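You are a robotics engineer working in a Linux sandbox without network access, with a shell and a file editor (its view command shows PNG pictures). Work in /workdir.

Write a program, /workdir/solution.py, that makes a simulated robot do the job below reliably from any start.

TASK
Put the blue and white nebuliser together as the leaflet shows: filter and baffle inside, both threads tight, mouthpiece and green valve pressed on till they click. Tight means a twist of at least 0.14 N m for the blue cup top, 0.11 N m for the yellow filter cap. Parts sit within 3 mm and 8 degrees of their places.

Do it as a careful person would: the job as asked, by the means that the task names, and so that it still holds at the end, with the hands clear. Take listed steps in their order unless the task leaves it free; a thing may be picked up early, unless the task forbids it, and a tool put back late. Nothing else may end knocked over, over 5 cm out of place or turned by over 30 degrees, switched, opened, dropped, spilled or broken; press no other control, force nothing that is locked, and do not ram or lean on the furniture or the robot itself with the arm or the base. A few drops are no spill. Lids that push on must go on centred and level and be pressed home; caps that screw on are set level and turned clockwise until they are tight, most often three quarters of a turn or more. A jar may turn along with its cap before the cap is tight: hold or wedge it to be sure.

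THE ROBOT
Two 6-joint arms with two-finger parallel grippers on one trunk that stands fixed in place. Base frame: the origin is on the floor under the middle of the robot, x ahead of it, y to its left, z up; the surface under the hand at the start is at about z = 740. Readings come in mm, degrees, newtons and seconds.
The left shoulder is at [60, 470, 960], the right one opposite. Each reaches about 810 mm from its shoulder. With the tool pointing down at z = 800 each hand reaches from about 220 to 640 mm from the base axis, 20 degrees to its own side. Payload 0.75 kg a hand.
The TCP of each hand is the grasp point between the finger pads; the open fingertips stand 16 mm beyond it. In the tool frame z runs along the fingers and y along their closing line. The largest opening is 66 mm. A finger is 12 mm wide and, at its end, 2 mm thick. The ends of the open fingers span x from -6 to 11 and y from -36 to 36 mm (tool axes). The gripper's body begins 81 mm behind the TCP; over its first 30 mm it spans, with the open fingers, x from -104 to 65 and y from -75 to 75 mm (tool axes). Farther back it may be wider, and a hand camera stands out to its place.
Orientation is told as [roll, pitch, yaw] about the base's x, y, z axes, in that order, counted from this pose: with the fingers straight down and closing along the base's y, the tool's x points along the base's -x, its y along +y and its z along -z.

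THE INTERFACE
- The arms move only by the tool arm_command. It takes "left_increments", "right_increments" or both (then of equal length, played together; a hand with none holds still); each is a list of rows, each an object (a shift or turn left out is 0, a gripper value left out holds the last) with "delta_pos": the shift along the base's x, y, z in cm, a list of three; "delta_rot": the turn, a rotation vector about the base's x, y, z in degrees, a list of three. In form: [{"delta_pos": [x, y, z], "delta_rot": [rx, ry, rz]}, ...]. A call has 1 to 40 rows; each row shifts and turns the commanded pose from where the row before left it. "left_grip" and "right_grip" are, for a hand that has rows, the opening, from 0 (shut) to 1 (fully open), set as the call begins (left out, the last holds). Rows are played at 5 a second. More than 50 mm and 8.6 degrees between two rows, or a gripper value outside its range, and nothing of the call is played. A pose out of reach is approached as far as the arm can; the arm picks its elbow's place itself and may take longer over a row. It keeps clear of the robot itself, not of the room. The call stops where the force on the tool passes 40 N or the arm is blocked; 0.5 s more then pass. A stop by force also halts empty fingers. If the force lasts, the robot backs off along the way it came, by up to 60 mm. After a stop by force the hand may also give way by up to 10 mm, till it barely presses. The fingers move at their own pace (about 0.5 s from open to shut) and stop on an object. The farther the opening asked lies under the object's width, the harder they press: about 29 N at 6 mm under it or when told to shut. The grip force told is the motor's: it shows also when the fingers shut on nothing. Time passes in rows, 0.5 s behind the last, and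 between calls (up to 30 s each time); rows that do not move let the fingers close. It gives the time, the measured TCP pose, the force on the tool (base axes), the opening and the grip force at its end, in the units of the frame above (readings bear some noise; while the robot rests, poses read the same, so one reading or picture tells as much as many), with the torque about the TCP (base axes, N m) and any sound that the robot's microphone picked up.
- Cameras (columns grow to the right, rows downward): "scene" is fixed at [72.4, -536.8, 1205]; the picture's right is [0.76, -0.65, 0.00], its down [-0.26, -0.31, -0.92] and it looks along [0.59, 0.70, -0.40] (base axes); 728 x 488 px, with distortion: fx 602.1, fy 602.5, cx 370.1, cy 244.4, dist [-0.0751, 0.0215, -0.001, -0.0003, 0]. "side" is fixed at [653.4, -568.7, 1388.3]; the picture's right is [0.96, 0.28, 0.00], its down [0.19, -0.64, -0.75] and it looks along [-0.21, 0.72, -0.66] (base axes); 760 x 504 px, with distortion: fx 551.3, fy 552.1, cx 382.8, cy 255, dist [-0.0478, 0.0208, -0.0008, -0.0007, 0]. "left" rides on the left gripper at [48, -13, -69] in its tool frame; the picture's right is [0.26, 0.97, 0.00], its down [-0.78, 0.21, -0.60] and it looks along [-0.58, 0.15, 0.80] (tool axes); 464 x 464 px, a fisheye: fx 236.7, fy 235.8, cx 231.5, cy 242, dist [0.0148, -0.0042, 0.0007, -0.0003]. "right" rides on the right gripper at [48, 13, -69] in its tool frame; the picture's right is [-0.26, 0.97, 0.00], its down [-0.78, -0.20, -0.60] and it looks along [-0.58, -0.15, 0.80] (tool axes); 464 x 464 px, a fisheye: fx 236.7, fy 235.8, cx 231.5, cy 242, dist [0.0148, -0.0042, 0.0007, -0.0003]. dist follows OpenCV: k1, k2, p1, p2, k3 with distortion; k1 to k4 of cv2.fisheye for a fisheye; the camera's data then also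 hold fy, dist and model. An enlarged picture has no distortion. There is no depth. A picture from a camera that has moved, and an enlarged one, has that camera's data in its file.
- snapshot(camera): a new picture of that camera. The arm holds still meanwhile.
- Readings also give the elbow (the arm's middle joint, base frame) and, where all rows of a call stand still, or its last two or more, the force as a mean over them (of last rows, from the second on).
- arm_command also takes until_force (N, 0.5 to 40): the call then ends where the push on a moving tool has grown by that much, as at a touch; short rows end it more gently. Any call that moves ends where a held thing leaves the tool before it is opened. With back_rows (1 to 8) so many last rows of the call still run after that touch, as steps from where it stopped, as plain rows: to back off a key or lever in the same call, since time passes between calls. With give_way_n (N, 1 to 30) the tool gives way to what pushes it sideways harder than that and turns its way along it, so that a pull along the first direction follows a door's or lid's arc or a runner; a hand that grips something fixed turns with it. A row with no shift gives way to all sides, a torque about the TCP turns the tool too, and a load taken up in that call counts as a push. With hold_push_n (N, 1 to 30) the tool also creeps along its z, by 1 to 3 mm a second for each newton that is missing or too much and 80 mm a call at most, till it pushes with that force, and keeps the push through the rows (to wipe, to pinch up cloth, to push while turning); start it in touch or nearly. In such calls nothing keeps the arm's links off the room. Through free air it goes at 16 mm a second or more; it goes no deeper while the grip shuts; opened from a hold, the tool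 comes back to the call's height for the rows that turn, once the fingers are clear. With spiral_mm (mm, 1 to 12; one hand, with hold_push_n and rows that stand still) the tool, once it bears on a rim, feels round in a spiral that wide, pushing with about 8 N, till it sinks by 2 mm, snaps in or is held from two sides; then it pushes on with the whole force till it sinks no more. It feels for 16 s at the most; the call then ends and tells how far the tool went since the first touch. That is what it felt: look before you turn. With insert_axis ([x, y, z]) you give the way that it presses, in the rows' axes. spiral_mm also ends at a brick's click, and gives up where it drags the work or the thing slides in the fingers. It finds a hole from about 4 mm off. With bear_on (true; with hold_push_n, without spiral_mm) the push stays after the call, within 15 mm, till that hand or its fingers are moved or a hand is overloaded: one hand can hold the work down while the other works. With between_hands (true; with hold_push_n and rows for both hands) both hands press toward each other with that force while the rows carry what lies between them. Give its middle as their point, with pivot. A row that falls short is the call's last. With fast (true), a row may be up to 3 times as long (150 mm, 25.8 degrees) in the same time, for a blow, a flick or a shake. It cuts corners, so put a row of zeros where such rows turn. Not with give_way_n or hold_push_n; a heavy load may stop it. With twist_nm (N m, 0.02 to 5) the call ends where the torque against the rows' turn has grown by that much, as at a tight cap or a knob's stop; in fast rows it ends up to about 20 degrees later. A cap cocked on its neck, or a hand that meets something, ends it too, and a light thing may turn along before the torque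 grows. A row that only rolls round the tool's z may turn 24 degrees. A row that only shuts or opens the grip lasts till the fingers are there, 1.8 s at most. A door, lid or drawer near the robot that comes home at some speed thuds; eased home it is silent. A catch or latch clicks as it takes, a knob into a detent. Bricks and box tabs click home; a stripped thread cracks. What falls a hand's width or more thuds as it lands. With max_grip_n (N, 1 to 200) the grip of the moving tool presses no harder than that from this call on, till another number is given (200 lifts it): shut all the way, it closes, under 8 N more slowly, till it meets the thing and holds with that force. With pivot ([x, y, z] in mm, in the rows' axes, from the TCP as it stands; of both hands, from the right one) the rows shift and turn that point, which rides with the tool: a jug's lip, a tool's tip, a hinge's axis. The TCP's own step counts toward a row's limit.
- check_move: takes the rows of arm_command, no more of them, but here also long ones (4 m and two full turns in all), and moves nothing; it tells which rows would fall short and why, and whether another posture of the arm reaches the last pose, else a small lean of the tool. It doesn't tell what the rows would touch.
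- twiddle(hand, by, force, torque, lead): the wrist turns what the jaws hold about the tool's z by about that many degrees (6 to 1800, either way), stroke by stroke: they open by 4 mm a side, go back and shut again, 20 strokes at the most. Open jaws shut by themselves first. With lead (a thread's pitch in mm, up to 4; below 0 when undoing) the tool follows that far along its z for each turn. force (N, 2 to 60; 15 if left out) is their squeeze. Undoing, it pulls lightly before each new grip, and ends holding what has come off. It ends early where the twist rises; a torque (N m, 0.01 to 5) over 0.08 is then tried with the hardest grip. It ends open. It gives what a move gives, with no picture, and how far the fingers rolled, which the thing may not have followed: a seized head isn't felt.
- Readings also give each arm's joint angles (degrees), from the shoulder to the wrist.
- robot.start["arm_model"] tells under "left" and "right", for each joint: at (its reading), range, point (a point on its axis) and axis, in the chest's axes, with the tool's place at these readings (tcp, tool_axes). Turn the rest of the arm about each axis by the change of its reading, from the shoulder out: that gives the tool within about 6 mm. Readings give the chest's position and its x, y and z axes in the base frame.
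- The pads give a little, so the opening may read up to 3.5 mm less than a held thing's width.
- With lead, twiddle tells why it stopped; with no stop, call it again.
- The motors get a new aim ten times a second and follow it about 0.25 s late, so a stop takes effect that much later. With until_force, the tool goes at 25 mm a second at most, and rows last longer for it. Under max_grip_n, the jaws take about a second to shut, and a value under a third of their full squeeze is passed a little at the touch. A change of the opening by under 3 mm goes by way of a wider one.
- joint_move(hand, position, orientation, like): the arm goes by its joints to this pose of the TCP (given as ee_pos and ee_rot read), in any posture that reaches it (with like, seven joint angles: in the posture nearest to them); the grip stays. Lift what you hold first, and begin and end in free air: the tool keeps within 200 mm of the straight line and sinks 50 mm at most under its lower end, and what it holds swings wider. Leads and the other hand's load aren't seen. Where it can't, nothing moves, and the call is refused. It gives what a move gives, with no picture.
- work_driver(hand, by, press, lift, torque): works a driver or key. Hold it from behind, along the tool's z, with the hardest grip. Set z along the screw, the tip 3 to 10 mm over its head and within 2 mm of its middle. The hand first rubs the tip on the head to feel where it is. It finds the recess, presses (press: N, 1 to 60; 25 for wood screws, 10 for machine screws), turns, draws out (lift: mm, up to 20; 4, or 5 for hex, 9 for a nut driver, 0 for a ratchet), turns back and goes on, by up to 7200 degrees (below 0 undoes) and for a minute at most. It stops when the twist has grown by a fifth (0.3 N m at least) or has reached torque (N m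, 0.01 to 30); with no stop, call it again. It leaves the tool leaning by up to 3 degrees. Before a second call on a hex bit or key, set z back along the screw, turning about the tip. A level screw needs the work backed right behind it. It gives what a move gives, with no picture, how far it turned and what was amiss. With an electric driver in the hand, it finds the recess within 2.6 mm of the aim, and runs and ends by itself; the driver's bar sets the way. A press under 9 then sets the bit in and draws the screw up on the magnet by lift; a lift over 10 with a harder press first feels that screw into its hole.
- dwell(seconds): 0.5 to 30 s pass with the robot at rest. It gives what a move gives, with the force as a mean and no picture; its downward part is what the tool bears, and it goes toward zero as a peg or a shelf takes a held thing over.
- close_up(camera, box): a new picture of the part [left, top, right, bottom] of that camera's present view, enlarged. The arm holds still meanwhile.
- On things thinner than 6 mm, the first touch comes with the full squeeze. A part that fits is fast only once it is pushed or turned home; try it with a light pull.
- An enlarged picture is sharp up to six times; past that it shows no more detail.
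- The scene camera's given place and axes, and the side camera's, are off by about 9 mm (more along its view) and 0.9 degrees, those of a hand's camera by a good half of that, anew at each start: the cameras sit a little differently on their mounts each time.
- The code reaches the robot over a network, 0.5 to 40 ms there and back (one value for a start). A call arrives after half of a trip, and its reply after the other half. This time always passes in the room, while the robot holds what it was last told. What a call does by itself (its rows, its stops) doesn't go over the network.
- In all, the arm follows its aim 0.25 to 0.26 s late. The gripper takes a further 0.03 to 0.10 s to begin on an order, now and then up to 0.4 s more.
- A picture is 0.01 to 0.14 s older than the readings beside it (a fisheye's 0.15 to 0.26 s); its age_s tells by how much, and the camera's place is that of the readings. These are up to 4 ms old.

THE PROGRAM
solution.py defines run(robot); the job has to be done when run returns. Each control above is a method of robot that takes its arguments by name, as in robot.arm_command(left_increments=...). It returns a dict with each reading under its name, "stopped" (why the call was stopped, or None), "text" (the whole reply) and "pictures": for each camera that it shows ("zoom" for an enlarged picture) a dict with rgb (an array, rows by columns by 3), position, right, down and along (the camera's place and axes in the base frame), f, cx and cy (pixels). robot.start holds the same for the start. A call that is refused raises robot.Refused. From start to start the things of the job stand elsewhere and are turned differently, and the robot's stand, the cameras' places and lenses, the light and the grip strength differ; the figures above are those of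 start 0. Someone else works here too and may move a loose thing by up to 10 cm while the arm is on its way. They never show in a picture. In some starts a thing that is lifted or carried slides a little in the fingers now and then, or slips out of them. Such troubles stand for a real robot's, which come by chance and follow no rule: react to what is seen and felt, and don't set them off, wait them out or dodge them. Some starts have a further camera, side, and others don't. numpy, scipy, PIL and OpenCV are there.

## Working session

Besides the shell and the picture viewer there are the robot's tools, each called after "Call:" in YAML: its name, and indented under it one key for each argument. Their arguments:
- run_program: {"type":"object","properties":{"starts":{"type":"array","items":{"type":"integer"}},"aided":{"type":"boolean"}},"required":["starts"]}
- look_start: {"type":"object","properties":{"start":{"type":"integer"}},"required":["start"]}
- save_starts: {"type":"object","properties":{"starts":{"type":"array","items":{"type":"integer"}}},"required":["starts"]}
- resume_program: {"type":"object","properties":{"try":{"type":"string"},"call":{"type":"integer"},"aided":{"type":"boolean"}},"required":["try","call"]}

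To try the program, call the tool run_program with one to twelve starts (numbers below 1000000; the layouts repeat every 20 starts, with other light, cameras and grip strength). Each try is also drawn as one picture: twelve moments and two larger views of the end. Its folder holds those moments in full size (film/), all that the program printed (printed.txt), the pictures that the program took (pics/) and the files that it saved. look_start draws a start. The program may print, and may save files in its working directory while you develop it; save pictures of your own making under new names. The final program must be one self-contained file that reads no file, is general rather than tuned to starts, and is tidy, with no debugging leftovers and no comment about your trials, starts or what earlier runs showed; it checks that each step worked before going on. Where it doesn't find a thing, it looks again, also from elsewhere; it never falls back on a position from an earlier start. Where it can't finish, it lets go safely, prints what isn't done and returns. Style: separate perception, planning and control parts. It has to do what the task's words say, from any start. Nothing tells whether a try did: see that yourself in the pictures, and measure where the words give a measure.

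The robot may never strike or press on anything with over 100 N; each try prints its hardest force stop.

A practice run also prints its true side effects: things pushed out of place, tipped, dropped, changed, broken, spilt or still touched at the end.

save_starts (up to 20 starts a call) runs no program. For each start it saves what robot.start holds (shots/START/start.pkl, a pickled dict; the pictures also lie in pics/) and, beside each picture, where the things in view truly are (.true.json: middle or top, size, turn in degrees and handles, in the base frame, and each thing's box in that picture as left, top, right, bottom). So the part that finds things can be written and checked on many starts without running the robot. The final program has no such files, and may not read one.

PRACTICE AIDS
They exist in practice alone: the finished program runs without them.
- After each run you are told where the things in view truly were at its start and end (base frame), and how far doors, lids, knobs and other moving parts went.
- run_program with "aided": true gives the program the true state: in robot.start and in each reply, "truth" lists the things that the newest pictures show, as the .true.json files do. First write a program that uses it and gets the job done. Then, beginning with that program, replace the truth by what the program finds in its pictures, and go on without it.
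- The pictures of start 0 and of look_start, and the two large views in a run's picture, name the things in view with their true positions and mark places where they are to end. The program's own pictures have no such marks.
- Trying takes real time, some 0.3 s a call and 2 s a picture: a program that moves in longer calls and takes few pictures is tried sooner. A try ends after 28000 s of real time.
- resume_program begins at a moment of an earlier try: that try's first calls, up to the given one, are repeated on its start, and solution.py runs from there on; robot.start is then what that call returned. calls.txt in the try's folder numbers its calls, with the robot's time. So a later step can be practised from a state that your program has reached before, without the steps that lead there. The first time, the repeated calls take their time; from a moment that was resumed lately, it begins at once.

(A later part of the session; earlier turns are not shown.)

View /workdir/runs/002_start0/pics/001_zoom.png

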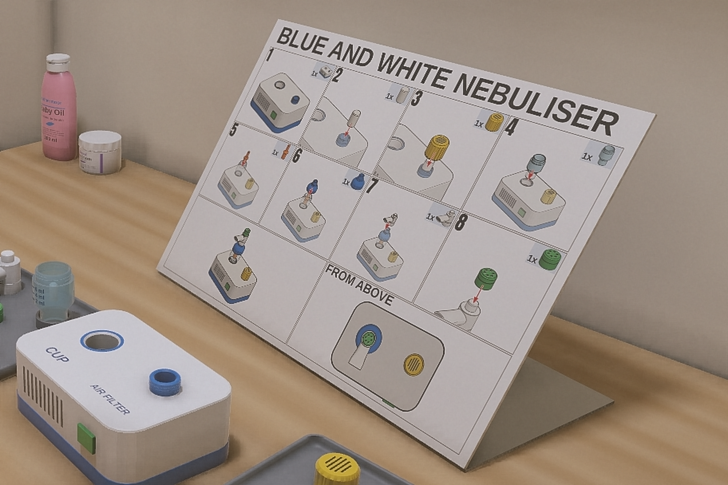

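View /workdir/runs/002_start0/pics/002_zoom.png

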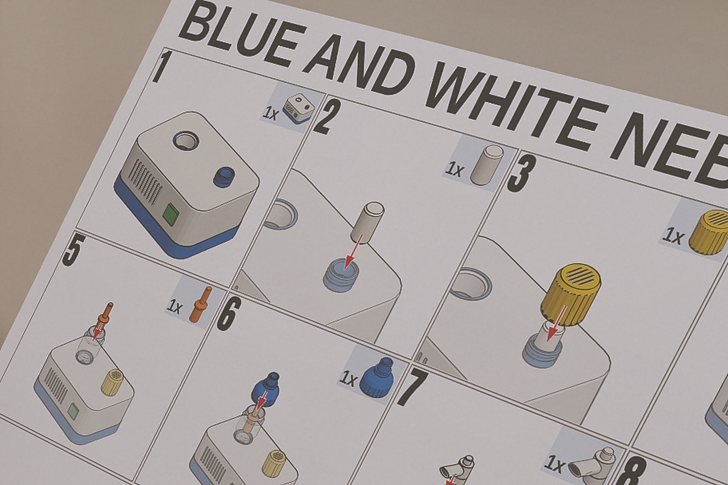

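View /workdir/runs/002_start0/pics/003_zoom.png

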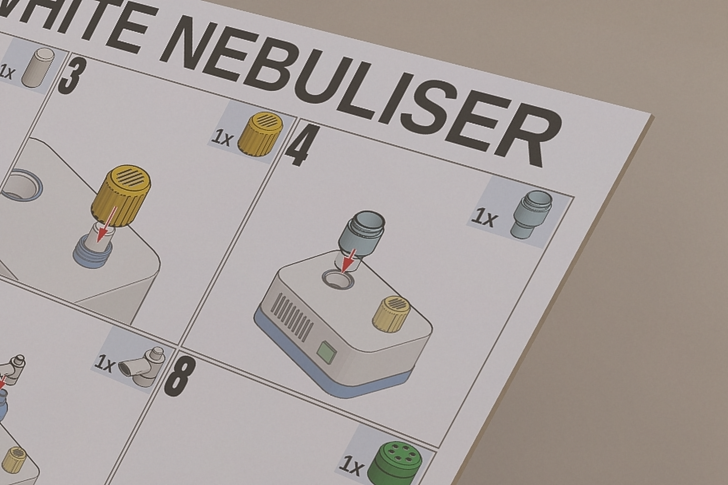

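View /workdir/runs/002_start0/pics/004_zoom.png

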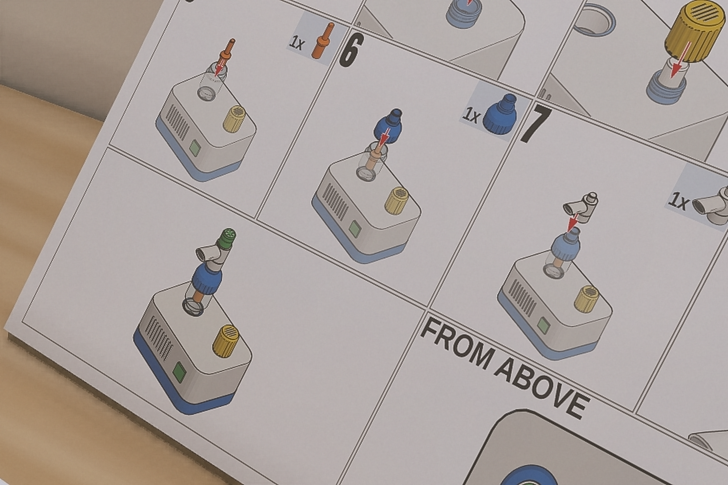

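View /workdir/runs/002_start0/pics/005_zoom.png

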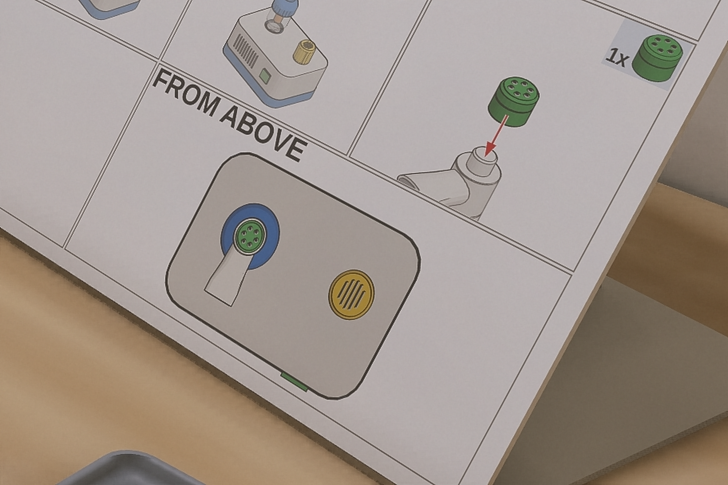

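View /workdir/runs/002_start0/pics/006_zoom.png

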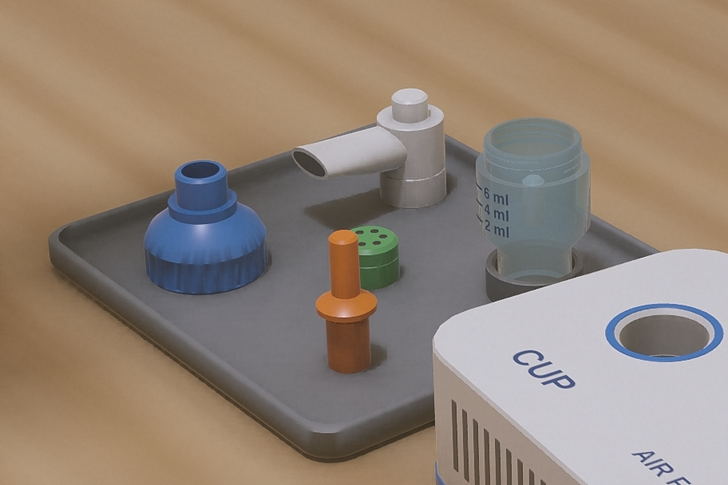

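View /workdir/runs/002_start0/pics/007_zoom.png

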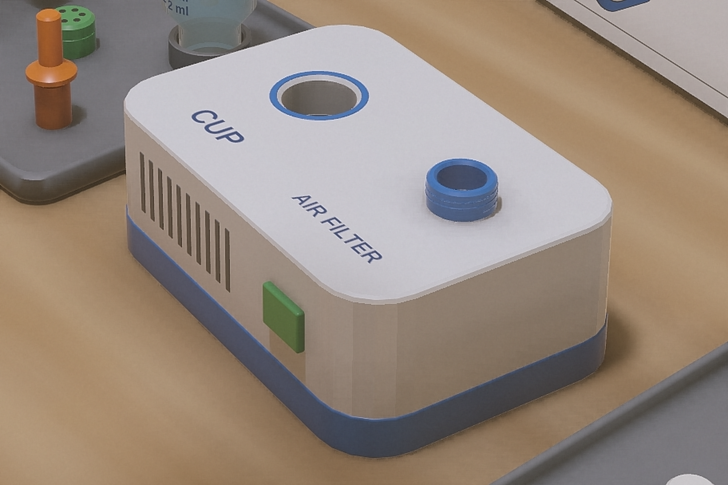

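View /workdir/runs/002_start0/pics/008_zoom.png

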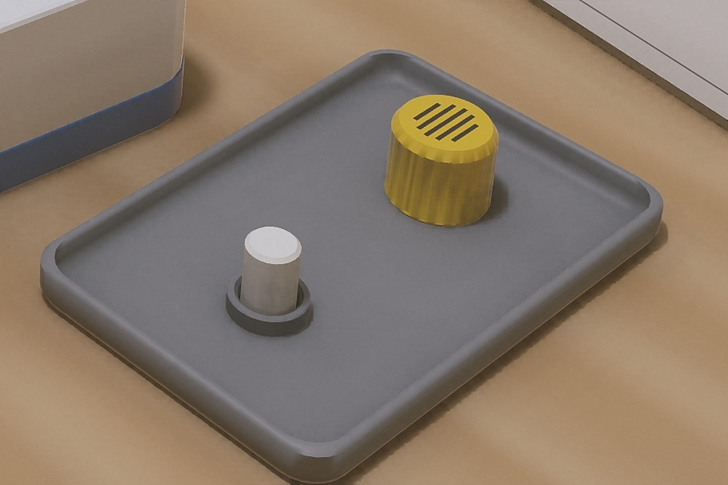

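View /workdir/runs/002_start0/pics/009_zoom.png

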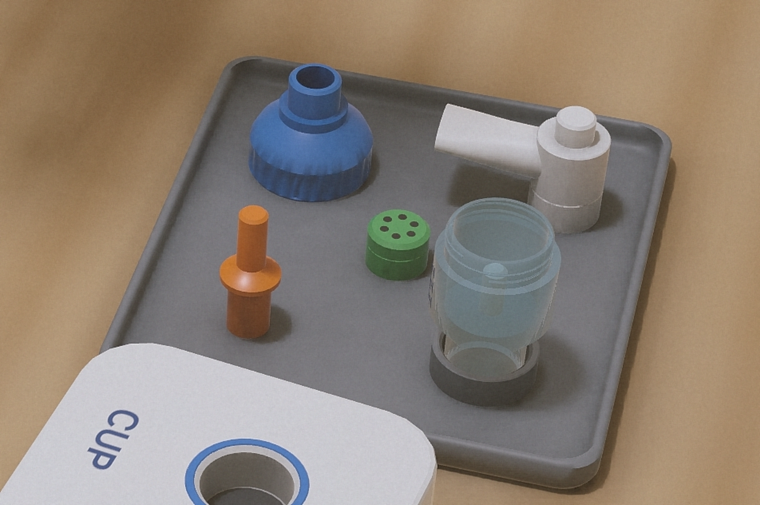

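View /workdir/runs/002_start0/pics/010_zoom.png

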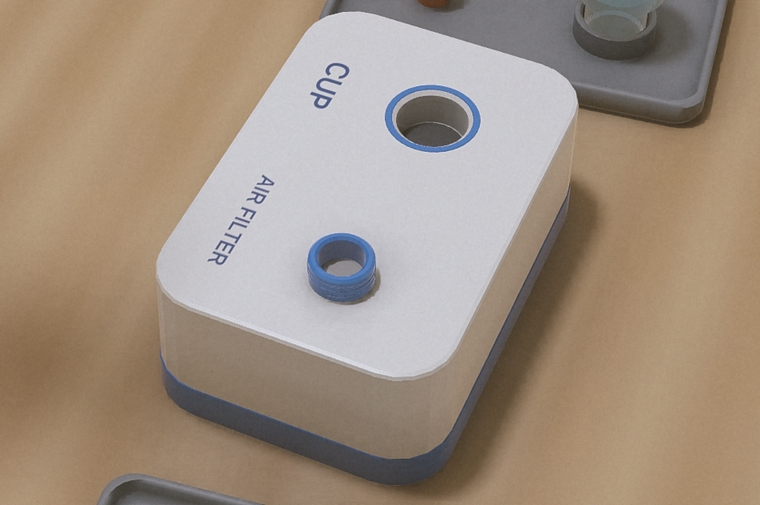

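```bash
cd /workdir; cat > /tmp/lay.py <<'EOF'
import pickle, json, glob, numpy as np
from PIL import Image
ims=[]
for s in range(20):
    st=pickle.load(open(f'shots/{s}/start.pkl','rb'))
    th={}
    for f in glob.glob(f'shots/{s}/pics/*.true.json'):
        for t in json.load(open(f))['things']: th[t['name']]=t
    print(s, list(st['pictures']), st['left_ee_pos'], st['right_ee_pos'], st['chest position'], st['pictures']['scene']['position'], st['pictures']['scene']['f'])
    for n,t in th.items(): print('    ',n,t['centre'],t['size'],t['yaw'],t['foot_top_z'])
    ims.append(st['pictures']['scene']['rgb'])
print([i.shape for i in ims])
for k in range(0,20,6):
    W=Image.new('RGB',(728*2,488*3))
    for j,i in enumerate(ims[k:k+6]):
        W.paste(Image.fromarray(i).resize((728,488)),((j%2)*728,(j//2)*488))
    W.save(f'/tmp/m{k}.png')
EOF
python3 /tmp/lay.py
```

```text
0 ['scene', 'right', 'left', 'side'] [361.3, 209.7, 1042.6] [270.4, -99.6, 1076.6] [0.1, -0.1, 959.9] [  72.4 -536.8 1205. ] 602.1
     nebuliser compressor [524.0, -33.0, 776.0] [170.0, 115.0, 73.0] -98.0 [740.0, 813.0]
     white air filter [505.0, -205.0, 756.0] [16.0, 16.0, 24.0] -90.0 [744.0, 768.0]
     medicine cup [590.0, 135.0, 775.0] [41.0, 41.0, 62.0] -90.0 [744.0, 806.0]
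     orange baffle [508.0, 136.0, 769.0] [21.0, 21.0, 50.0] -90.0 [744.0, 794.0]
     yellow filter cap [585.0, -205.0, 757.0] [32.0, 32.0, 27.0] -90.0 [744.0, 771.0]
     blue cup top [508.0, 229.0, 764.0] [45.0, 45.0, 40.0] -90.0 [744.0, 784.0]
     white mouthpiece [585.0, 228.0, 765.0] [26.0, 60.0, 43.0] -90.0 [744.0, 787.0]
     green valve cap [550.0, 184.0, 752.0] [22.0, 22.0, 16.0] -90.0 [744.0, 760.0]
     nebuliser parts tray [550.0, 184.0, 748.0] [190.0, 170.0, 16.0] -90.0 [740.0, 756.0]
     air filter tray [545.0, -205.0, 746.0] [110.0, 170.0, 13.0] -90.0 [740.0, 753.0]
1 ['scene', 'right', 'left', 'side'] [310.0, 170.0, 1063.3] [323.2, -142.4, 1040.8] [-0.1, 0.1, 960.0] [ 247.7   13.8 1689.4] 611.0
     nebuliser compressor [518.0, -23.0, 776.0] [170.0, 115.0, 73.0] -66.0 [740.0, 813.0]
     white air filter [505.0, -205.0, 756.0] [16.0, 16.0, 24.0] -90.0 [744.0, 768.0]
     medicine cup [584.0, 144.0, 775.0] [41.0, 41.0, 62.0] -90.0 [744.0, 806.0]
     orange baffle [502.0, 144.0, 769.0] [21.0, 21.0, 50.0] -90.0 [744.0, 794.0]
     yellow filter cap [585.0, -205.0, 757.0] [32.0, 32.0, 27.0] -90.0 [744.0, 771.0]
     blue cup top [502.0, 237.0, 764.0] [45.0, 45.0, 40.0] -90.0 [744.0, 784.0]
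     white mouthpiece [579.0, 237.0, 765.0] [26.0, 60.0, 43.0] -90.0 [744.0, 787.0]
     green valve cap [544.0, 192.0, 752.0] [22.0, 22.0, 16.0] -90.0 [744.0, 760.0]
     air filter tray [545.0, -205.0, 746.0] [110.0, 170.0, 13.0] -90.0 [740.0, 753.0]
     nebuliser parts tray [544.0, 192.0, 748.0] [190.0, 170.0, 16.0] -90.0 [740.0, 756.0]
2 ['scene', 'right', 'left', 'side'] [386.7, 155.5, 974.7] [378.0, -175.6, 1005.0] [-0.1, -0.0, 959.7] [ 344.9   75.3 1686.9] 611.0
     nebuliser compressor [547.0, -27.0, 776.0] [170.0, 115.0, 73.0] -105.0 [740.0, 813.0]
     white air filter [505.0, -205.0, 756.0] [16.0, 16.0, 24.0] -90.0 [744.0, 768.0]
     medicine cup [588.0, 152.0, 775.0] [41.0, 41.0, 62.0] -86.0 [744.0, 806.0]
     orange baffle [506.0, 147.0, 769.0] [21.0, 21.0, 50.0] -86.0 [744.0, 794.0]
     yellow filter cap [585.0, -205.0, 757.0] [32.0, 32.0, 27.0] -90.0 [744.0, 771.0]
     blue cup top [501.0, 239.0, 764.0] [45.0, 45.0, 40.0] -86.0 [744.0, 784.0]
     white mouthpiece [577.0, 244.0, 765.0] [26.0, 60.0, 43.0] -86.0 [744.0, 787.0]
     green valve cap [545.0, 197.0, 752.0] [22.0, 22.0, 16.0] -86.0 [744.0, 760.0]
     nebuliser parts tray [545.0, 197.0, 748.0] [190.0, 170.0, 16.0] -86.0 [740.0, 756.0]
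     air filter tray [545.0, -205.0, 746.0] [110.0, 170.0, 13.0] -90.0 [740.0, 753.0]
3 ['scene', 'right', 'left', 'side'] [355.5, 219.0, 1008.4] [384.0, -161.3, 975.6] [-0.2, 0.0, 960.1] [ 267.1  103.6 1680.5] 611.0
     nebuliser compressor [525.0, -7.0, 776.0] [170.0, 115.0, 73.0] -87.0 [740.0, 813.0]
     white air filter [505.0, -205.0, 756.0] [16.0, 16.0, 24.0] -90.0 [744.0, 768.0]
     medicine cup [591.0, 153.0, 775.0] [41.0, 41.0, 62.0] -91.0 [744.0, 806.0]
     orange baffle [509.0, 155.0, 769.0] [21.0, 21.0, 50.0] -91.0 [744.0, 794.0]
     yellow filter cap [585.0, -205.0, 757.0] [32.0, 32.0, 27.0] -90.0 [744.0, 771.0]
     blue cup top [511.0, 248.0, 764.0] [45.0, 45.0, 40.0] -91.0 [744.0, 784.0]
     white mouthpiece [588.0, 246.0, 765.0] [26.0, 60.0, 43.0] -91.0 [744.0, 787.0]
     green valve cap [552.0, 202.0, 752.0] [22.0, 22.0, 16.0] -91.0 [744.0, 760.0]
     air filter tray [545.0, -205.0, 746.0] [110.0, 170.0, 13.0] -90.0 [740.0, 753.0]
     nebuliser parts tray [552.0, 202.0, 748.0] [190.0, 170.0, 16.0] -91.0 [740.0, 756.0]
4 ['scene', 'right', 'left', 'side'] [260.3, 125.2, 1088.1] [337.3, -102.3, 1038.1] [0.0, 0.0, 960.1] [  70.7 -550.4 1236. ] 611.0
     nebuliser compressor [529.0, -17.0, 776.0] [170.0, 115.0, 73.0] -104.0 [740.0, 813.0]
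     white air filter [505.0, -205.0, 756.0] [16.0, 16.0, 24.0] -90.0 [744.0, 768.0]
     medicine cup [585.0, 147.0, 775.0] [41.0, 41.0, 62.0] -90.0 [744.0, 806.0]
     orange baffle [503.0, 147.0, 769.0] [21.0, 21.0, 50.0] -90.0 [744.0, 794.0]
     yellow filter cap [585.0, -205.0, 757.0] [32.0, 32.0, 27.0] -90.0 [744.0, 771.0]
     blue cup top [503.0, 240.0, 764.0] [45.0, 45.0, 40.0] -90.0 [744.0, 784.0]
     white mouthpiece [580.0, 240.0, 765.0] [26.0, 60.0, 43.0] -90.0 [744.0, 787.0]
     green valve cap [545.0, 195.0, 752.0] [22.0, 22.0, 16.0] -90.0 [744.0, 760.0]
     air filter tray [545.0, -205.0, 746.0] [110.0, 170.0, 13.0] -90.0 [740.0, 753.0]
5 ['scene', 'right', 'left', 'side'] [359.7, 212.1, 1010.3] [320.8, -147.3, 1032.3] [0.1, 0.1, 960.2] [ 448.8  -44.1 1737.9] 493.8
     nebuliser compressor [535.0, -30.0, 776.0] [170.0, 115.0, 73.0] -107.0 [740.0, 813.0]
     white air filter [505.0, -205.0, 756.0] [16.0, 16.0, 24.0] -90.0 [744.0, 768.0]
     medicine cup [585.0, 147.0, 775.0] [41.0, 41.0, 62.0] -90.0 [744.0, 806.0]
     orange baffle [503.0, 147.0, 769.0] [21.0, 21.0, 50.0] -90.0 [744.0, 794.0]
     yellow filter cap [585.0, -205.0, 757.0] [32.0, 32.0, 27.0] -90.0 [744.0, 771.0]
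     blue cup top [503.0, 240.0, 764.0] [45.0, 45.0, 40.0] -90.0 [744.0, 784.0]
     white mouthpiece [580.0, 240.0, 765.0] [26.0, 60.0, 43.0] -90.0 [744.0, 787.0]
     green valve cap [545.0, 195.0, 752.0] [22.0, 22.0, 16.0] -90.0 [744.0, 760.0]
     nebuliser parts tray [545.0, 195.0, 748.0] [190.0, 170.0, 16.0] -90.0 [740.0, 756.0]
     air filter tray [545.0, -205.0, 746.0] [110.0, 170.0, 13.0] -90.0 [740.0, 753.0]
6 ['scene', 'right', 'left', 'side'] [331.7, 120.2, 1014.4] [328.5, -128.4, 1032.7] [-0.0, -0.1, 959.9] [ 615.7   23.9 1688.6] 589.3
     nebuliser compressor [564.0, -37.0, 776.0] [170.0, 115.0, 73.0] -81.0 [740.0, 813.0]
     white air filter [505.0, -205.0, 756.0] [16.0, 16.0, 24.0] -90.0 [744.0, 768.0]
     medicine cup [585.0, 147.0, 775.0] [41.0, 41.0, 62.0] -90.0 [744.0, 806.0]
     orange baffle [503.0, 147.0, 769.0] [21.0, 21.0, 50.0] -90.0 [744.0, 794.0]
     yellow filter cap [585.0, -205.0, 757.0] [32.0, 32.0, 27.0] -90.0 [744.0, 771.0]
     blue cup top [503.0, 240.0, 764.0] [45.0, 45.0, 40.0] -90.0 [744.0, 784.0]
     white mouthpiece [580.0, 240.0, 765.0] [26.0, 60.0, 43.0] -90.0 [744.0, 787.0]
     green valve cap [545.0, 195.0, 752.0] [22.0, 22.0, 16.0] -90.0 [744.0, 760.0]
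     nebuliser parts tray [545.0, 195.0, 748.0] [190.0, 170.0, 16.0] -90.0 [740.0, 756.0]
     air filter tray [545.0, -205.0, 746.0] [110.0, 170.0, 13.0] -90.0 [740.0, 753.0]
7 ['scene', 'right', 'left', 'side'] [361.8, 208.6, 1035.5] [328.9, -127.4, 1055.3] [-0.0, 0.1, 960.1] [ -58.4 -461.5 1099.1] 611.0
     nebuliser compressor [531.0, -11.0, 776.0] [170.0, 115.0, 73.0] -97.0 [740.0, 813.0]
     white air filter [505.0, -205.0, 756.0] [16.0, 16.0, 24.0] -90.0 [744.0, 768.0]
     medicine cup [585.0, 147.0, 775.0] [41.0, 41.0, 62.0] -90.0 [744.0, 806.0]
     orange baffle [503.0, 147.0, 769.0] [21.0, 21.0, 50.0] -90.0 [744.0, 794.0]
     yellow filter cap [585.0, -205.0, 757.0] [32.0, 32.0, 27.0] -90.0 [744.0, 771.0]
     blue cup top [503.0, 240.0, 764.0] [45.0, 45.0, 40.0] -90.0 [744.0, 784.0]
     white mouthpiece [580.0, 240.0, 765.0] [26.0, 60.0, 43.0] -90.0 [744.0, 787.0]
     green valve cap [545.0, 195.0, 752.0] [22.0, 22.0, 16.0] -90.0 [744.0, 760.0]
     nebuliser parts tray [545.0, 195.0, 748.0] [190.0, 170.0, 16.0] -90.0 [740.0, 756.0]
     air filter tray [545.0, -205.0, 746.0] [110.0, 170.0, 13.0] -90.0 [740.0, 753.0]
8 ['scene', 'right', 'left', 'side'] [320.5, 148.7, 1044.2] [320.2, -148.3, 1040.2] [-0.0, 0.1, 960.0] [ 378.9  161.8 1670.9] 474.7
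     nebuliser compressor [535.0, -27.0, 776.0] [170.0, 115.0, 73.0] -79.0 [740.0, 813.0]
     white air filter [490.0, -207.0, 756.0] [16.0, 16.0, 24.0] -87.0 [744.0, 768.0]
     medicine cup [582.0, 149.0, 775.0] [41.0, 41.0, 62.0] -88.0 [744.0, 806.0]
     orange baffle [500.0, 147.0, 769.0] [21.0, 21.0, 50.0] -88.0 [744.0, 794.0]
     yellow filter cap [570.0, -204.0, 757.0] [32.0, 32.0, 27.0] -87.0 [744.0, 771.0]
     blue cup top [496.0, 239.0, 764.0] [45.0, 45.0, 40.0] -88.0 [744.0, 784.0]
     white mouthpiece [573.0, 242.0, 765.0] [26.0, 60.0, 43.0] -88.0 [744.0, 787.0]
     green valve cap [540.0, 196.0, 752.0] [22.0, 22.0, 16.0] -88.0 [744.0, 760.0]
     air filter tray [530.0, -206.0, 746.0] [110.0, 170.0, 13.0] -87.0 [740.0, 753.0]
     nebuliser parts tray [540.0, 196.0, 748.0] [190.0, 170.0, 16.0] -88.0 [740.0, 756.0]
9 ['scene', 'right', 'left', 'side'] [313.1, 163.2, 1059.6] [321.2, -146.1, 1046.4] [0.1, -0.3, 960.1] [ -69.9  466.  1105. ] 611.0
     nebuliser compressor [542.0, -27.0, 776.0] [170.0, 115.0, 73.0] -115.0 [740.0, 813.0]
     white air filter [505.0, -205.0, 756.0] [16.0, 16.0, 24.0] -90.0 [744.0, 768.0]
     medicine cup [585.0, 147.0, 775.0] [41.0, 41.0, 62.0] -90.0 [744.0, 806.0]
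     orange baffle [503.0, 147.0, 769.0] [21.0, 21.0, 50.0] -90.0 [744.0, 794.0]
     yellow filter cap [585.0, -205.0, 757.0] [32.0, 32.0, 27.0] -90.0 [744.0, 771.0]
     blue cup top [503.0, 240.0, 764.0] [45.0, 45.0, 40.0] -90.0 [744.0, 784.0]
     white mouthpiece [580.0, 240.0, 765.0] [26.0, 60.0, 43.0] -90.0 [744.0, 787.0]
     green valve cap [545.0, 195.0, 752.0] [22.0, 22.0, 16.0] -90.0 [744.0, 760.0]
     air filter tray [545.0, -205.0, 746.0] [110.0, 170.0, 13.0] -90.0 [740.0, 753.0]
     nebuliser parts tray [545.0, 195.0, 748.0] [190.0, 170.0, 16.0] -90.0 [740.0, 756.0]
10 ['scene', 'right', 'left', 'side'] [314.9, 159.7, 1070.4] [324.7, -136.2, 1057.9] [-0.1, 0.1, 959.8] [  62.7 -521.6 1202.7] 603.6
     nebuliser compressor [559.0, -32.0, 776.0] [170.0, 115.0, 73.0] -95.0 [740.0, 813.0]
     white air filter [505.0, -205.0, 756.0] [16.0, 16.0, 24.0] -90.0 [744.0, 768.0]
     medicine cup [585.0, 147.0, 775.0] [41.0, 41.0, 62.0] -90.0 [744.0, 806.0]
     orange baffle [503.0, 147.0, 769.0] [21.0, 21.0, 50.0] -90.0 [744.0, 794.0]
     yellow filter cap [585.0, -205.0, 757.0] [32.0, 32.0, 27.0] -90.0 [744.0, 771.0]
     blue cup top [503.0, 240.0, 764.0] [45.0, 45.0, 40.0] -90.0 [744.0, 784.0]
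     white mouthpiece [580.0, 240.0, 765.0] [26.0, 60.0, 43.0] -90.0 [744.0, 787.0]
     green valve cap [545.0, 195.0, 752.0] [22.0, 22.0, 16.0] -90.0 [744.0, 760.0]
     air filter tray [545.0, -205.0, 746.0] [110.0, 170.0, 13.0] -90.0 [740.0, 753.0]
     nebuliser parts tray [545.0, 195.0, 748.0] [190.0, 170.0, 16.0] -90.0 [740.0, 756.0]
11 ['scene', 'right', 'left', 'side'] [321.2, 147.7, 1014.6] [269.7, -103.3, 1086.6] [-0.1, 0.0, 960.0] [ 346.6  139.4 1683.4] 548.4
     nebuliser compressor [540.0, -35.0, 776.0] [170.0, 115.0, 73.0] -82.0 [740.0, 813.0]
     white air filter [505.0, -205.0, 756.0] [16.0, 16.0, 24.0] -90.0 [744.0, 768.0]
     medicine cup [585.0, 147.0, 775.0] [41.0, 41.0, 62.0] -90.0 [744.0, 806.0]
     orange baffle [503.0, 147.0, 769.0] [21.0, 21.0, 50.0] -90.0 [744.0, 794.0]
     yellow filter cap [585.0, -205.0, 757.0] [32.0, 32.0, 27.0] -90.0 [744.0, 771.0]
     blue cup top [503.0, 240.0, 764.0] [45.0, 45.0, 40.0] -90.0 [744.0, 784.0]
     white mouthpiece [580.0, 240.0, 765.0] [26.0, 60.0, 43.0] -90.0 [744.0, 787.0]
     green valve cap [545.0, 195.0, 752.0] [22.0, 22.0, 16.0] -90.0 [744.0, 760.0]
     nebuliser parts tray [545.0, 195.0, 748.0] [190.0, 170.0, 16.0] -90.0 [740.0, 756.0]
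12 ['scene', 'right', 'left', 'side'] [366.0, 200.4, 1029.5] [277.8, -78.6, 1063.7] [0.1, 0.0, 960.2] [ -55.7  456.9 1241.9] 611.0
     nebuliser compressor [530.0, -10.0, 776.0] [170.0, 115.0, 73.0] -83.0 [740.0, 813.0]
     white air filter [505.0, -205.0, 756.0] [16.0, 16.0, 24.0] -90.0 [744.0, 768.0]
     medicine cup [585.0, 147.0, 775.0] [41.0, 41.0, 62.0] -90.0 [744.0, 806.0]
     orange baffle [503.0, 147.0, 769.0] [21.0, 21.0, 50.0] -90.0 [744.0, 794.0]
     yellow filter cap [585.0, -205.0, 757.0] [32.0, 32.0, 27.0] -90.0 [744.0, 771.0]
     blue cup top [503.0, 240.0, 764.0] [45.0, 45.0, 40.0] -90.0 [744.0, 784.0]
     white mouthpiece [580.0, 240.0, 765.0] [26.0, 60.0, 43.0] -90.0 [744.0, 787.0]
     green valve cap [545.0, 195.0, 752.0] [22.0, 22.0, 16.0] -90.0 [744.0, 760.0]
     nebuliser parts tray [545.0, 195.0, 748.0] [190.0, 170.0, 16.0] -90.0 [740.0, 756.0]
     air filter tray [545.0, -205.0, 746.0] [110.0, 170.0, 13.0] -90.0 [740.0, 753.0]
13 ['scene', 'right', 'left', 'side'] [271.6, 98.1, 1075.1] [321.1, -145.6, 1040.9] [-0.0, -0.1, 960.1] [  53.  -561.9 1153.2] 611.0
     nebuliser compressor [547.0, -39.0, 776.0] [170.0, 115.0, 73.0] -88.0 [740.0, 813.0]
     white air filter [505.0, -205.0, 756.0] [16.0, 16.0, 24.0] -90.0 [744.0, 768.0]
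     medicine cup [585.0, 147.0, 775.0] [41.0, 41.0, 62.0] -90.0 [744.0, 806.0]
     orange baffle [503.0, 147.0, 769.0] [21.0, 21.0, 50.0] -90.0 [744.0, 794.0]
     yellow filter cap [585.0, -205.0, 757.0] [32.0, 32.0, 27.0] -90.0 [744.0, 771.0]
     blue cup top [503.0, 240.0, 764.0] [45.0, 45.0, 40.0] -90.0 [744.0, 784.0]
     white mouthpiece [580.0, 240.0, 765.0] [26.0, 60.0, 43.0] -90.0 [744.0, 787.0]
     green valve cap [545.0, 195.0, 752.0] [22.0, 22.0, 16.0] -90.0 [744.0, 760.0]
     air filter tray [545.0, -205.0, 746.0] [110.0, 170.0, 13.0] -90.0 [740.0, 753.0]
     nebuliser parts tray [545.0, 195.0, 748.0] [190.0, 170.0, 16.0] -90.0 [740.0, 756.0]
14 ['scene', 'right', 'left', 'side'] [372.4, 187.5, 1017.0] [321.8, -144.0, 1000.1] [0.1, 0.0, 960.0] [ 317.4 -173.2 1699.6] 611.0
     nebuliser compressor [539.0, -17.0, 776.0] [170.0, 115.0, 73.0] -92.0 [740.0, 813.0]
     white air filter [505.0, -205.0, 756.0] [16.0, 16.0, 24.0] -90.0 [744.0, 768.0]
     medicine cup [580.0, 140.0, 775.0] [41.0, 41.0, 62.0] -95.0 [744.0, 806.0]
     orange baffle [498.0, 147.0, 769.0] [21.0, 21.0, 50.0] -95.0 [744.0, 794.0]
     yellow filter cap [585.0, -205.0, 757.0] [32.0, 32.0, 27.0] -90.0 [744.0, 771.0]
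     blue cup top [507.0, 240.0, 764.0] [45.0, 45.0, 40.0] -95.0 [744.0, 784.0]
     white mouthpiece [583.0, 233.0, 765.0] [26.0, 60.0, 43.0] -95.0 [744.0, 787.0]
     green valve cap [545.0, 191.0, 752.0] [22.0, 22.0, 16.0] -95.0 [744.0, 760.0]
     nebuliser parts tray [545.0, 191.0, 748.0] [190.0, 170.0, 16.0] -95.0 [740.0, 756.0]
     air filter tray [545.0, -205.0, 746.0] [110.0, 170.0, 13.0] -90.0 [740.0, 753.0]
15 ['scene', 'right', 'left', 'side'] [324.9, 138.5, 1035.0] [385.5, -157.8, 975.0] [0.1, 0.3, 960.0] [  28.2  580.3 1251.6] 611.0
     nebuliser compressor [516.0, -6.0, 776.0] [170.0, 115.0, 73.0] -91.0 [740.0, 813.0]
     white air filter [505.0, -205.0, 756.0] [16.0, 16.0, 24.0] -90.0 [744.0, 768.0]
     medicine cup [591.0, 149.0, 775.0] [41.0, 41.0, 62.0] -92.0 [744.0, 806.0]
     orange baffle [509.0, 152.0, 769.0] [21.0, 21.0, 50.0] -92.0 [744.0, 794.0]
     yellow filter cap [585.0, -205.0, 757.0] [32.0, 32.0, 27.0] -90.0 [744.0, 771.0]
     blue cup top [512.0, 245.0, 764.0] [45.0, 45.0, 40.0] -92.0 [744.0, 784.0]
     white mouthpiece [589.0, 242.0, 765.0] [26.0, 60.0, 43.0] -92.0 [744.0, 787.0]
     green valve cap [552.0, 199.0, 752.0] [22.0, 22.0, 16.0] -92.0 [744.0, 760.0]
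     air filter tray [545.0, -205.0, 746.0] [110.0, 170.0, 13.0] -90.0 [740.0, 753.0]
     nebuliser parts tray [552.0, 199.0, 748.0] [190.0, 170.0, 16.0] -92.0 [740.0, 756.0]
16 ['scene', 'right', 'left', 'side'] [321.7, 145.9, 1055.8] [322.4, -142.7, 1006.4] [-0.1, 0.2, 960.1] [-154.6  413.2 1050.4] 611.0
     nebuliser compressor [519.0, -3.0, 776.0] [170.0, 115.0, 73.0] -92.0 [740.0, 813.0]
     white air filter [505.0, -205.0, 756.0] [16.0, 16.0, 24.0] -90.0 [744.0, 768.0]
     medicine cup [585.0, 147.0, 775.0] [41.0, 41.0, 62.0] -90.0 [744.0, 806.0]
     orange baffle [503.0, 147.0, 769.0] [21.0, 21.0, 50.0] -90.0 [744.0, 794.0]
     yellow filter cap [585.0, -205.0, 757.0] [32.0, 32.0, 27.0] -90.0 [744.0, 771.0]
     blue cup top [503.0, 240.0, 764.0] [45.0, 45.0, 40.0] -90.0 [744.0, 784.0]
     white mouthpiece [580.0, 240.0, 765.0] [26.0, 60.0, 43.0] -90.0 [744.0, 787.0]
     green valve cap [545.0, 195.0, 752.0] [22.0, 22.0, 16.0] -90.0 [744.0, 760.0]
     air filter tray [545.0, -205.0, 746.0] [110.0, 170.0, 13.0] -90.0 [740.0, 753.0]
     nebuliser parts tray [545.0, 195.0, 748.0] [190.0, 170.0, 16.0] -90.0 [740.0, 756.0]
17 ['scene', 'right', 'left', 'side'] [325.4, 137.3, 1016.4] [272.7, -93.1, 1081.8] [0.0, 0.0, 960.0] [ 325.8  220.2 1676.5] 497.7
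     nebuliser compressor [520.0, -34.0, 776.0] [170.0, 115.0, 73.0] -97.0 [740.0, 813.0]
     white air filter [505.0, -205.0, 756.0] [16.0, 16.0, 24.0] -90.0 [744.0, 768.0]
     medicine cup [585.0, 147.0, 775.0] [41.0, 41.0, 62.0] -90.0 [744.0, 806.0]
     orange baffle [503.0, 147.0, 769.0] [21.0, 21.0, 50.0] -90.0 [744.0, 794.0]
     yellow filter cap [585.0, -205.0, 757.0] [32.0, 32.0, 27.0] -90.0 [744.0, 771.0]
     blue cup top [503.0, 240.0, 764.0] [45.0, 45.0, 40.0] -90.0 [744.0, 784.0]
     white mouthpiece [580.0, 240.0, 765.0] [26.0, 60.0, 43.0] -90.0 [744.0, 787.0]
     green valve cap [545.0, 195.0, 752.0] [22.0, 22.0, 16.0] -90.0 [744.0, 760.0]
     nebuliser parts tray [545.0, 195.0, 748.0] [190.0, 170.0, 16.0] -90.0 [740.0, 756.0]
     air filter tray [545.0, -205.0, 746.0] [110.0, 170.0, 13.0] -90.0 [740.0, 753.0]
18 ['scene', 'right', 'left', 'side'] [322.5, 144.2, 1046.3] [275.1, -88.0, 1054.6] [-0.0, 0.0, 960.0] [ 659.3   56.  1689.7] 484.2
     nebuliser compressor [522.0, -16.0, 776.0] [170.0, 115.0, 73.0] -82.0 [740.0, 813.0]
     white air filter [493.0, -210.0, 756.0] [16.0, 16.0, 24.0] -85.0 [744.0, 768.0]
     medicine cup [591.0, 149.0, 775.0] [41.0, 41.0, 62.0] -94.0 [744.0, 806.0]
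     orange baffle [509.0, 154.0, 769.0] [21.0, 21.0, 50.0] -94.0 [744.0, 794.0]
     yellow filter cap [573.0, -203.0, 757.0] [32.0, 32.0, 27.0] -85.0 [744.0, 771.0]
     blue cup top [515.0, 247.0, 764.0] [45.0, 45.0, 40.0] -94.0 [744.0, 784.0]
     white mouthpiece [592.0, 242.0, 765.0] [26.0, 60.0, 43.0] -94.0 [744.0, 787.0]
     green valve cap [554.0, 199.0, 752.0] [22.0, 22.0, 16.0] -94.0 [744.0, 760.0]
     nebuliser parts tray [554.0, 199.0, 748.0] [190.0, 170.0, 16.0] -94.0 [740.0, 756.0]
     air filter tray [533.0, -206.0, 746.0] [110.0, 170.0, 13.0] -85.0 [740.0, 753.0]
19 ['scene', 'right', 'left', 'side'] [317.0, 156.1, 1031.0] [269.4, -104.1, 1065.4] [-0.0, -0.0, 960.0] [ 247.4  -44.4 1721.9] 611.0
     nebuliser compressor [550.0, -20.0, 776.0] [170.0, 115.0, 73.0] -95.0 [740.0, 813.0]
     white air filter [505.0, -205.0, 756.0] [16.0, 16.0, 24.0] -90.0 [744.0, 768.0]
     medicine cup [585.0, 147.0, 775.0] [41.0, 41.0, 62.0] -90.0 [744.0, 806.0]
     orange baffle [503.0, 147.0, 769.0] [21.0, 21.0, 50.0] -90.0 [744.0, 794.0]
     yellow filter cap [585.0, -205.0, 757.0] [32.0, 32.0, 27.0] -90.0 [744.0, 771.0]
     blue cup top [503.0, 240.0, 764.0] [45.0, 45.0, 40.0] -90.0 [744.0, 784.0]
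     white mouthpiece [580.0, 240.0, 765.0] [26.0, 60.0, 43.0] -90.0 [744.0, 787.0]
     green valve cap [545.0, 195.0, 752.0] [22.0, 22.0, 16.0] -90.0 [744.0, 760.0]
     nebuliser parts tray [545.0, 195.0, 748.0] [190.0, 170.0, 16.0] -90.0 [740.0, 756.0]
     air filter tray [545.0, -205.0, 746.0] [110.0, 170.0, 13.0] -90.0 [740.0, 753.0]
[(488, 728, 3), (488, 728, 3), (488, 728, 3), (488, 728, 3), (488, 728, 3), (488, 728, 3), (488, 728, 3), (488, 728, 3), (488, 728, 3), (488, 728, 3), (488, 728, 3), (488, 728, 3), (488, 728, 3), (488, 728, 3), (488, 728, 3), (488, 728, 3), (488, 728, 3), (488, 728, 3), (488, 728, 3), (488, 728, 3)]
```

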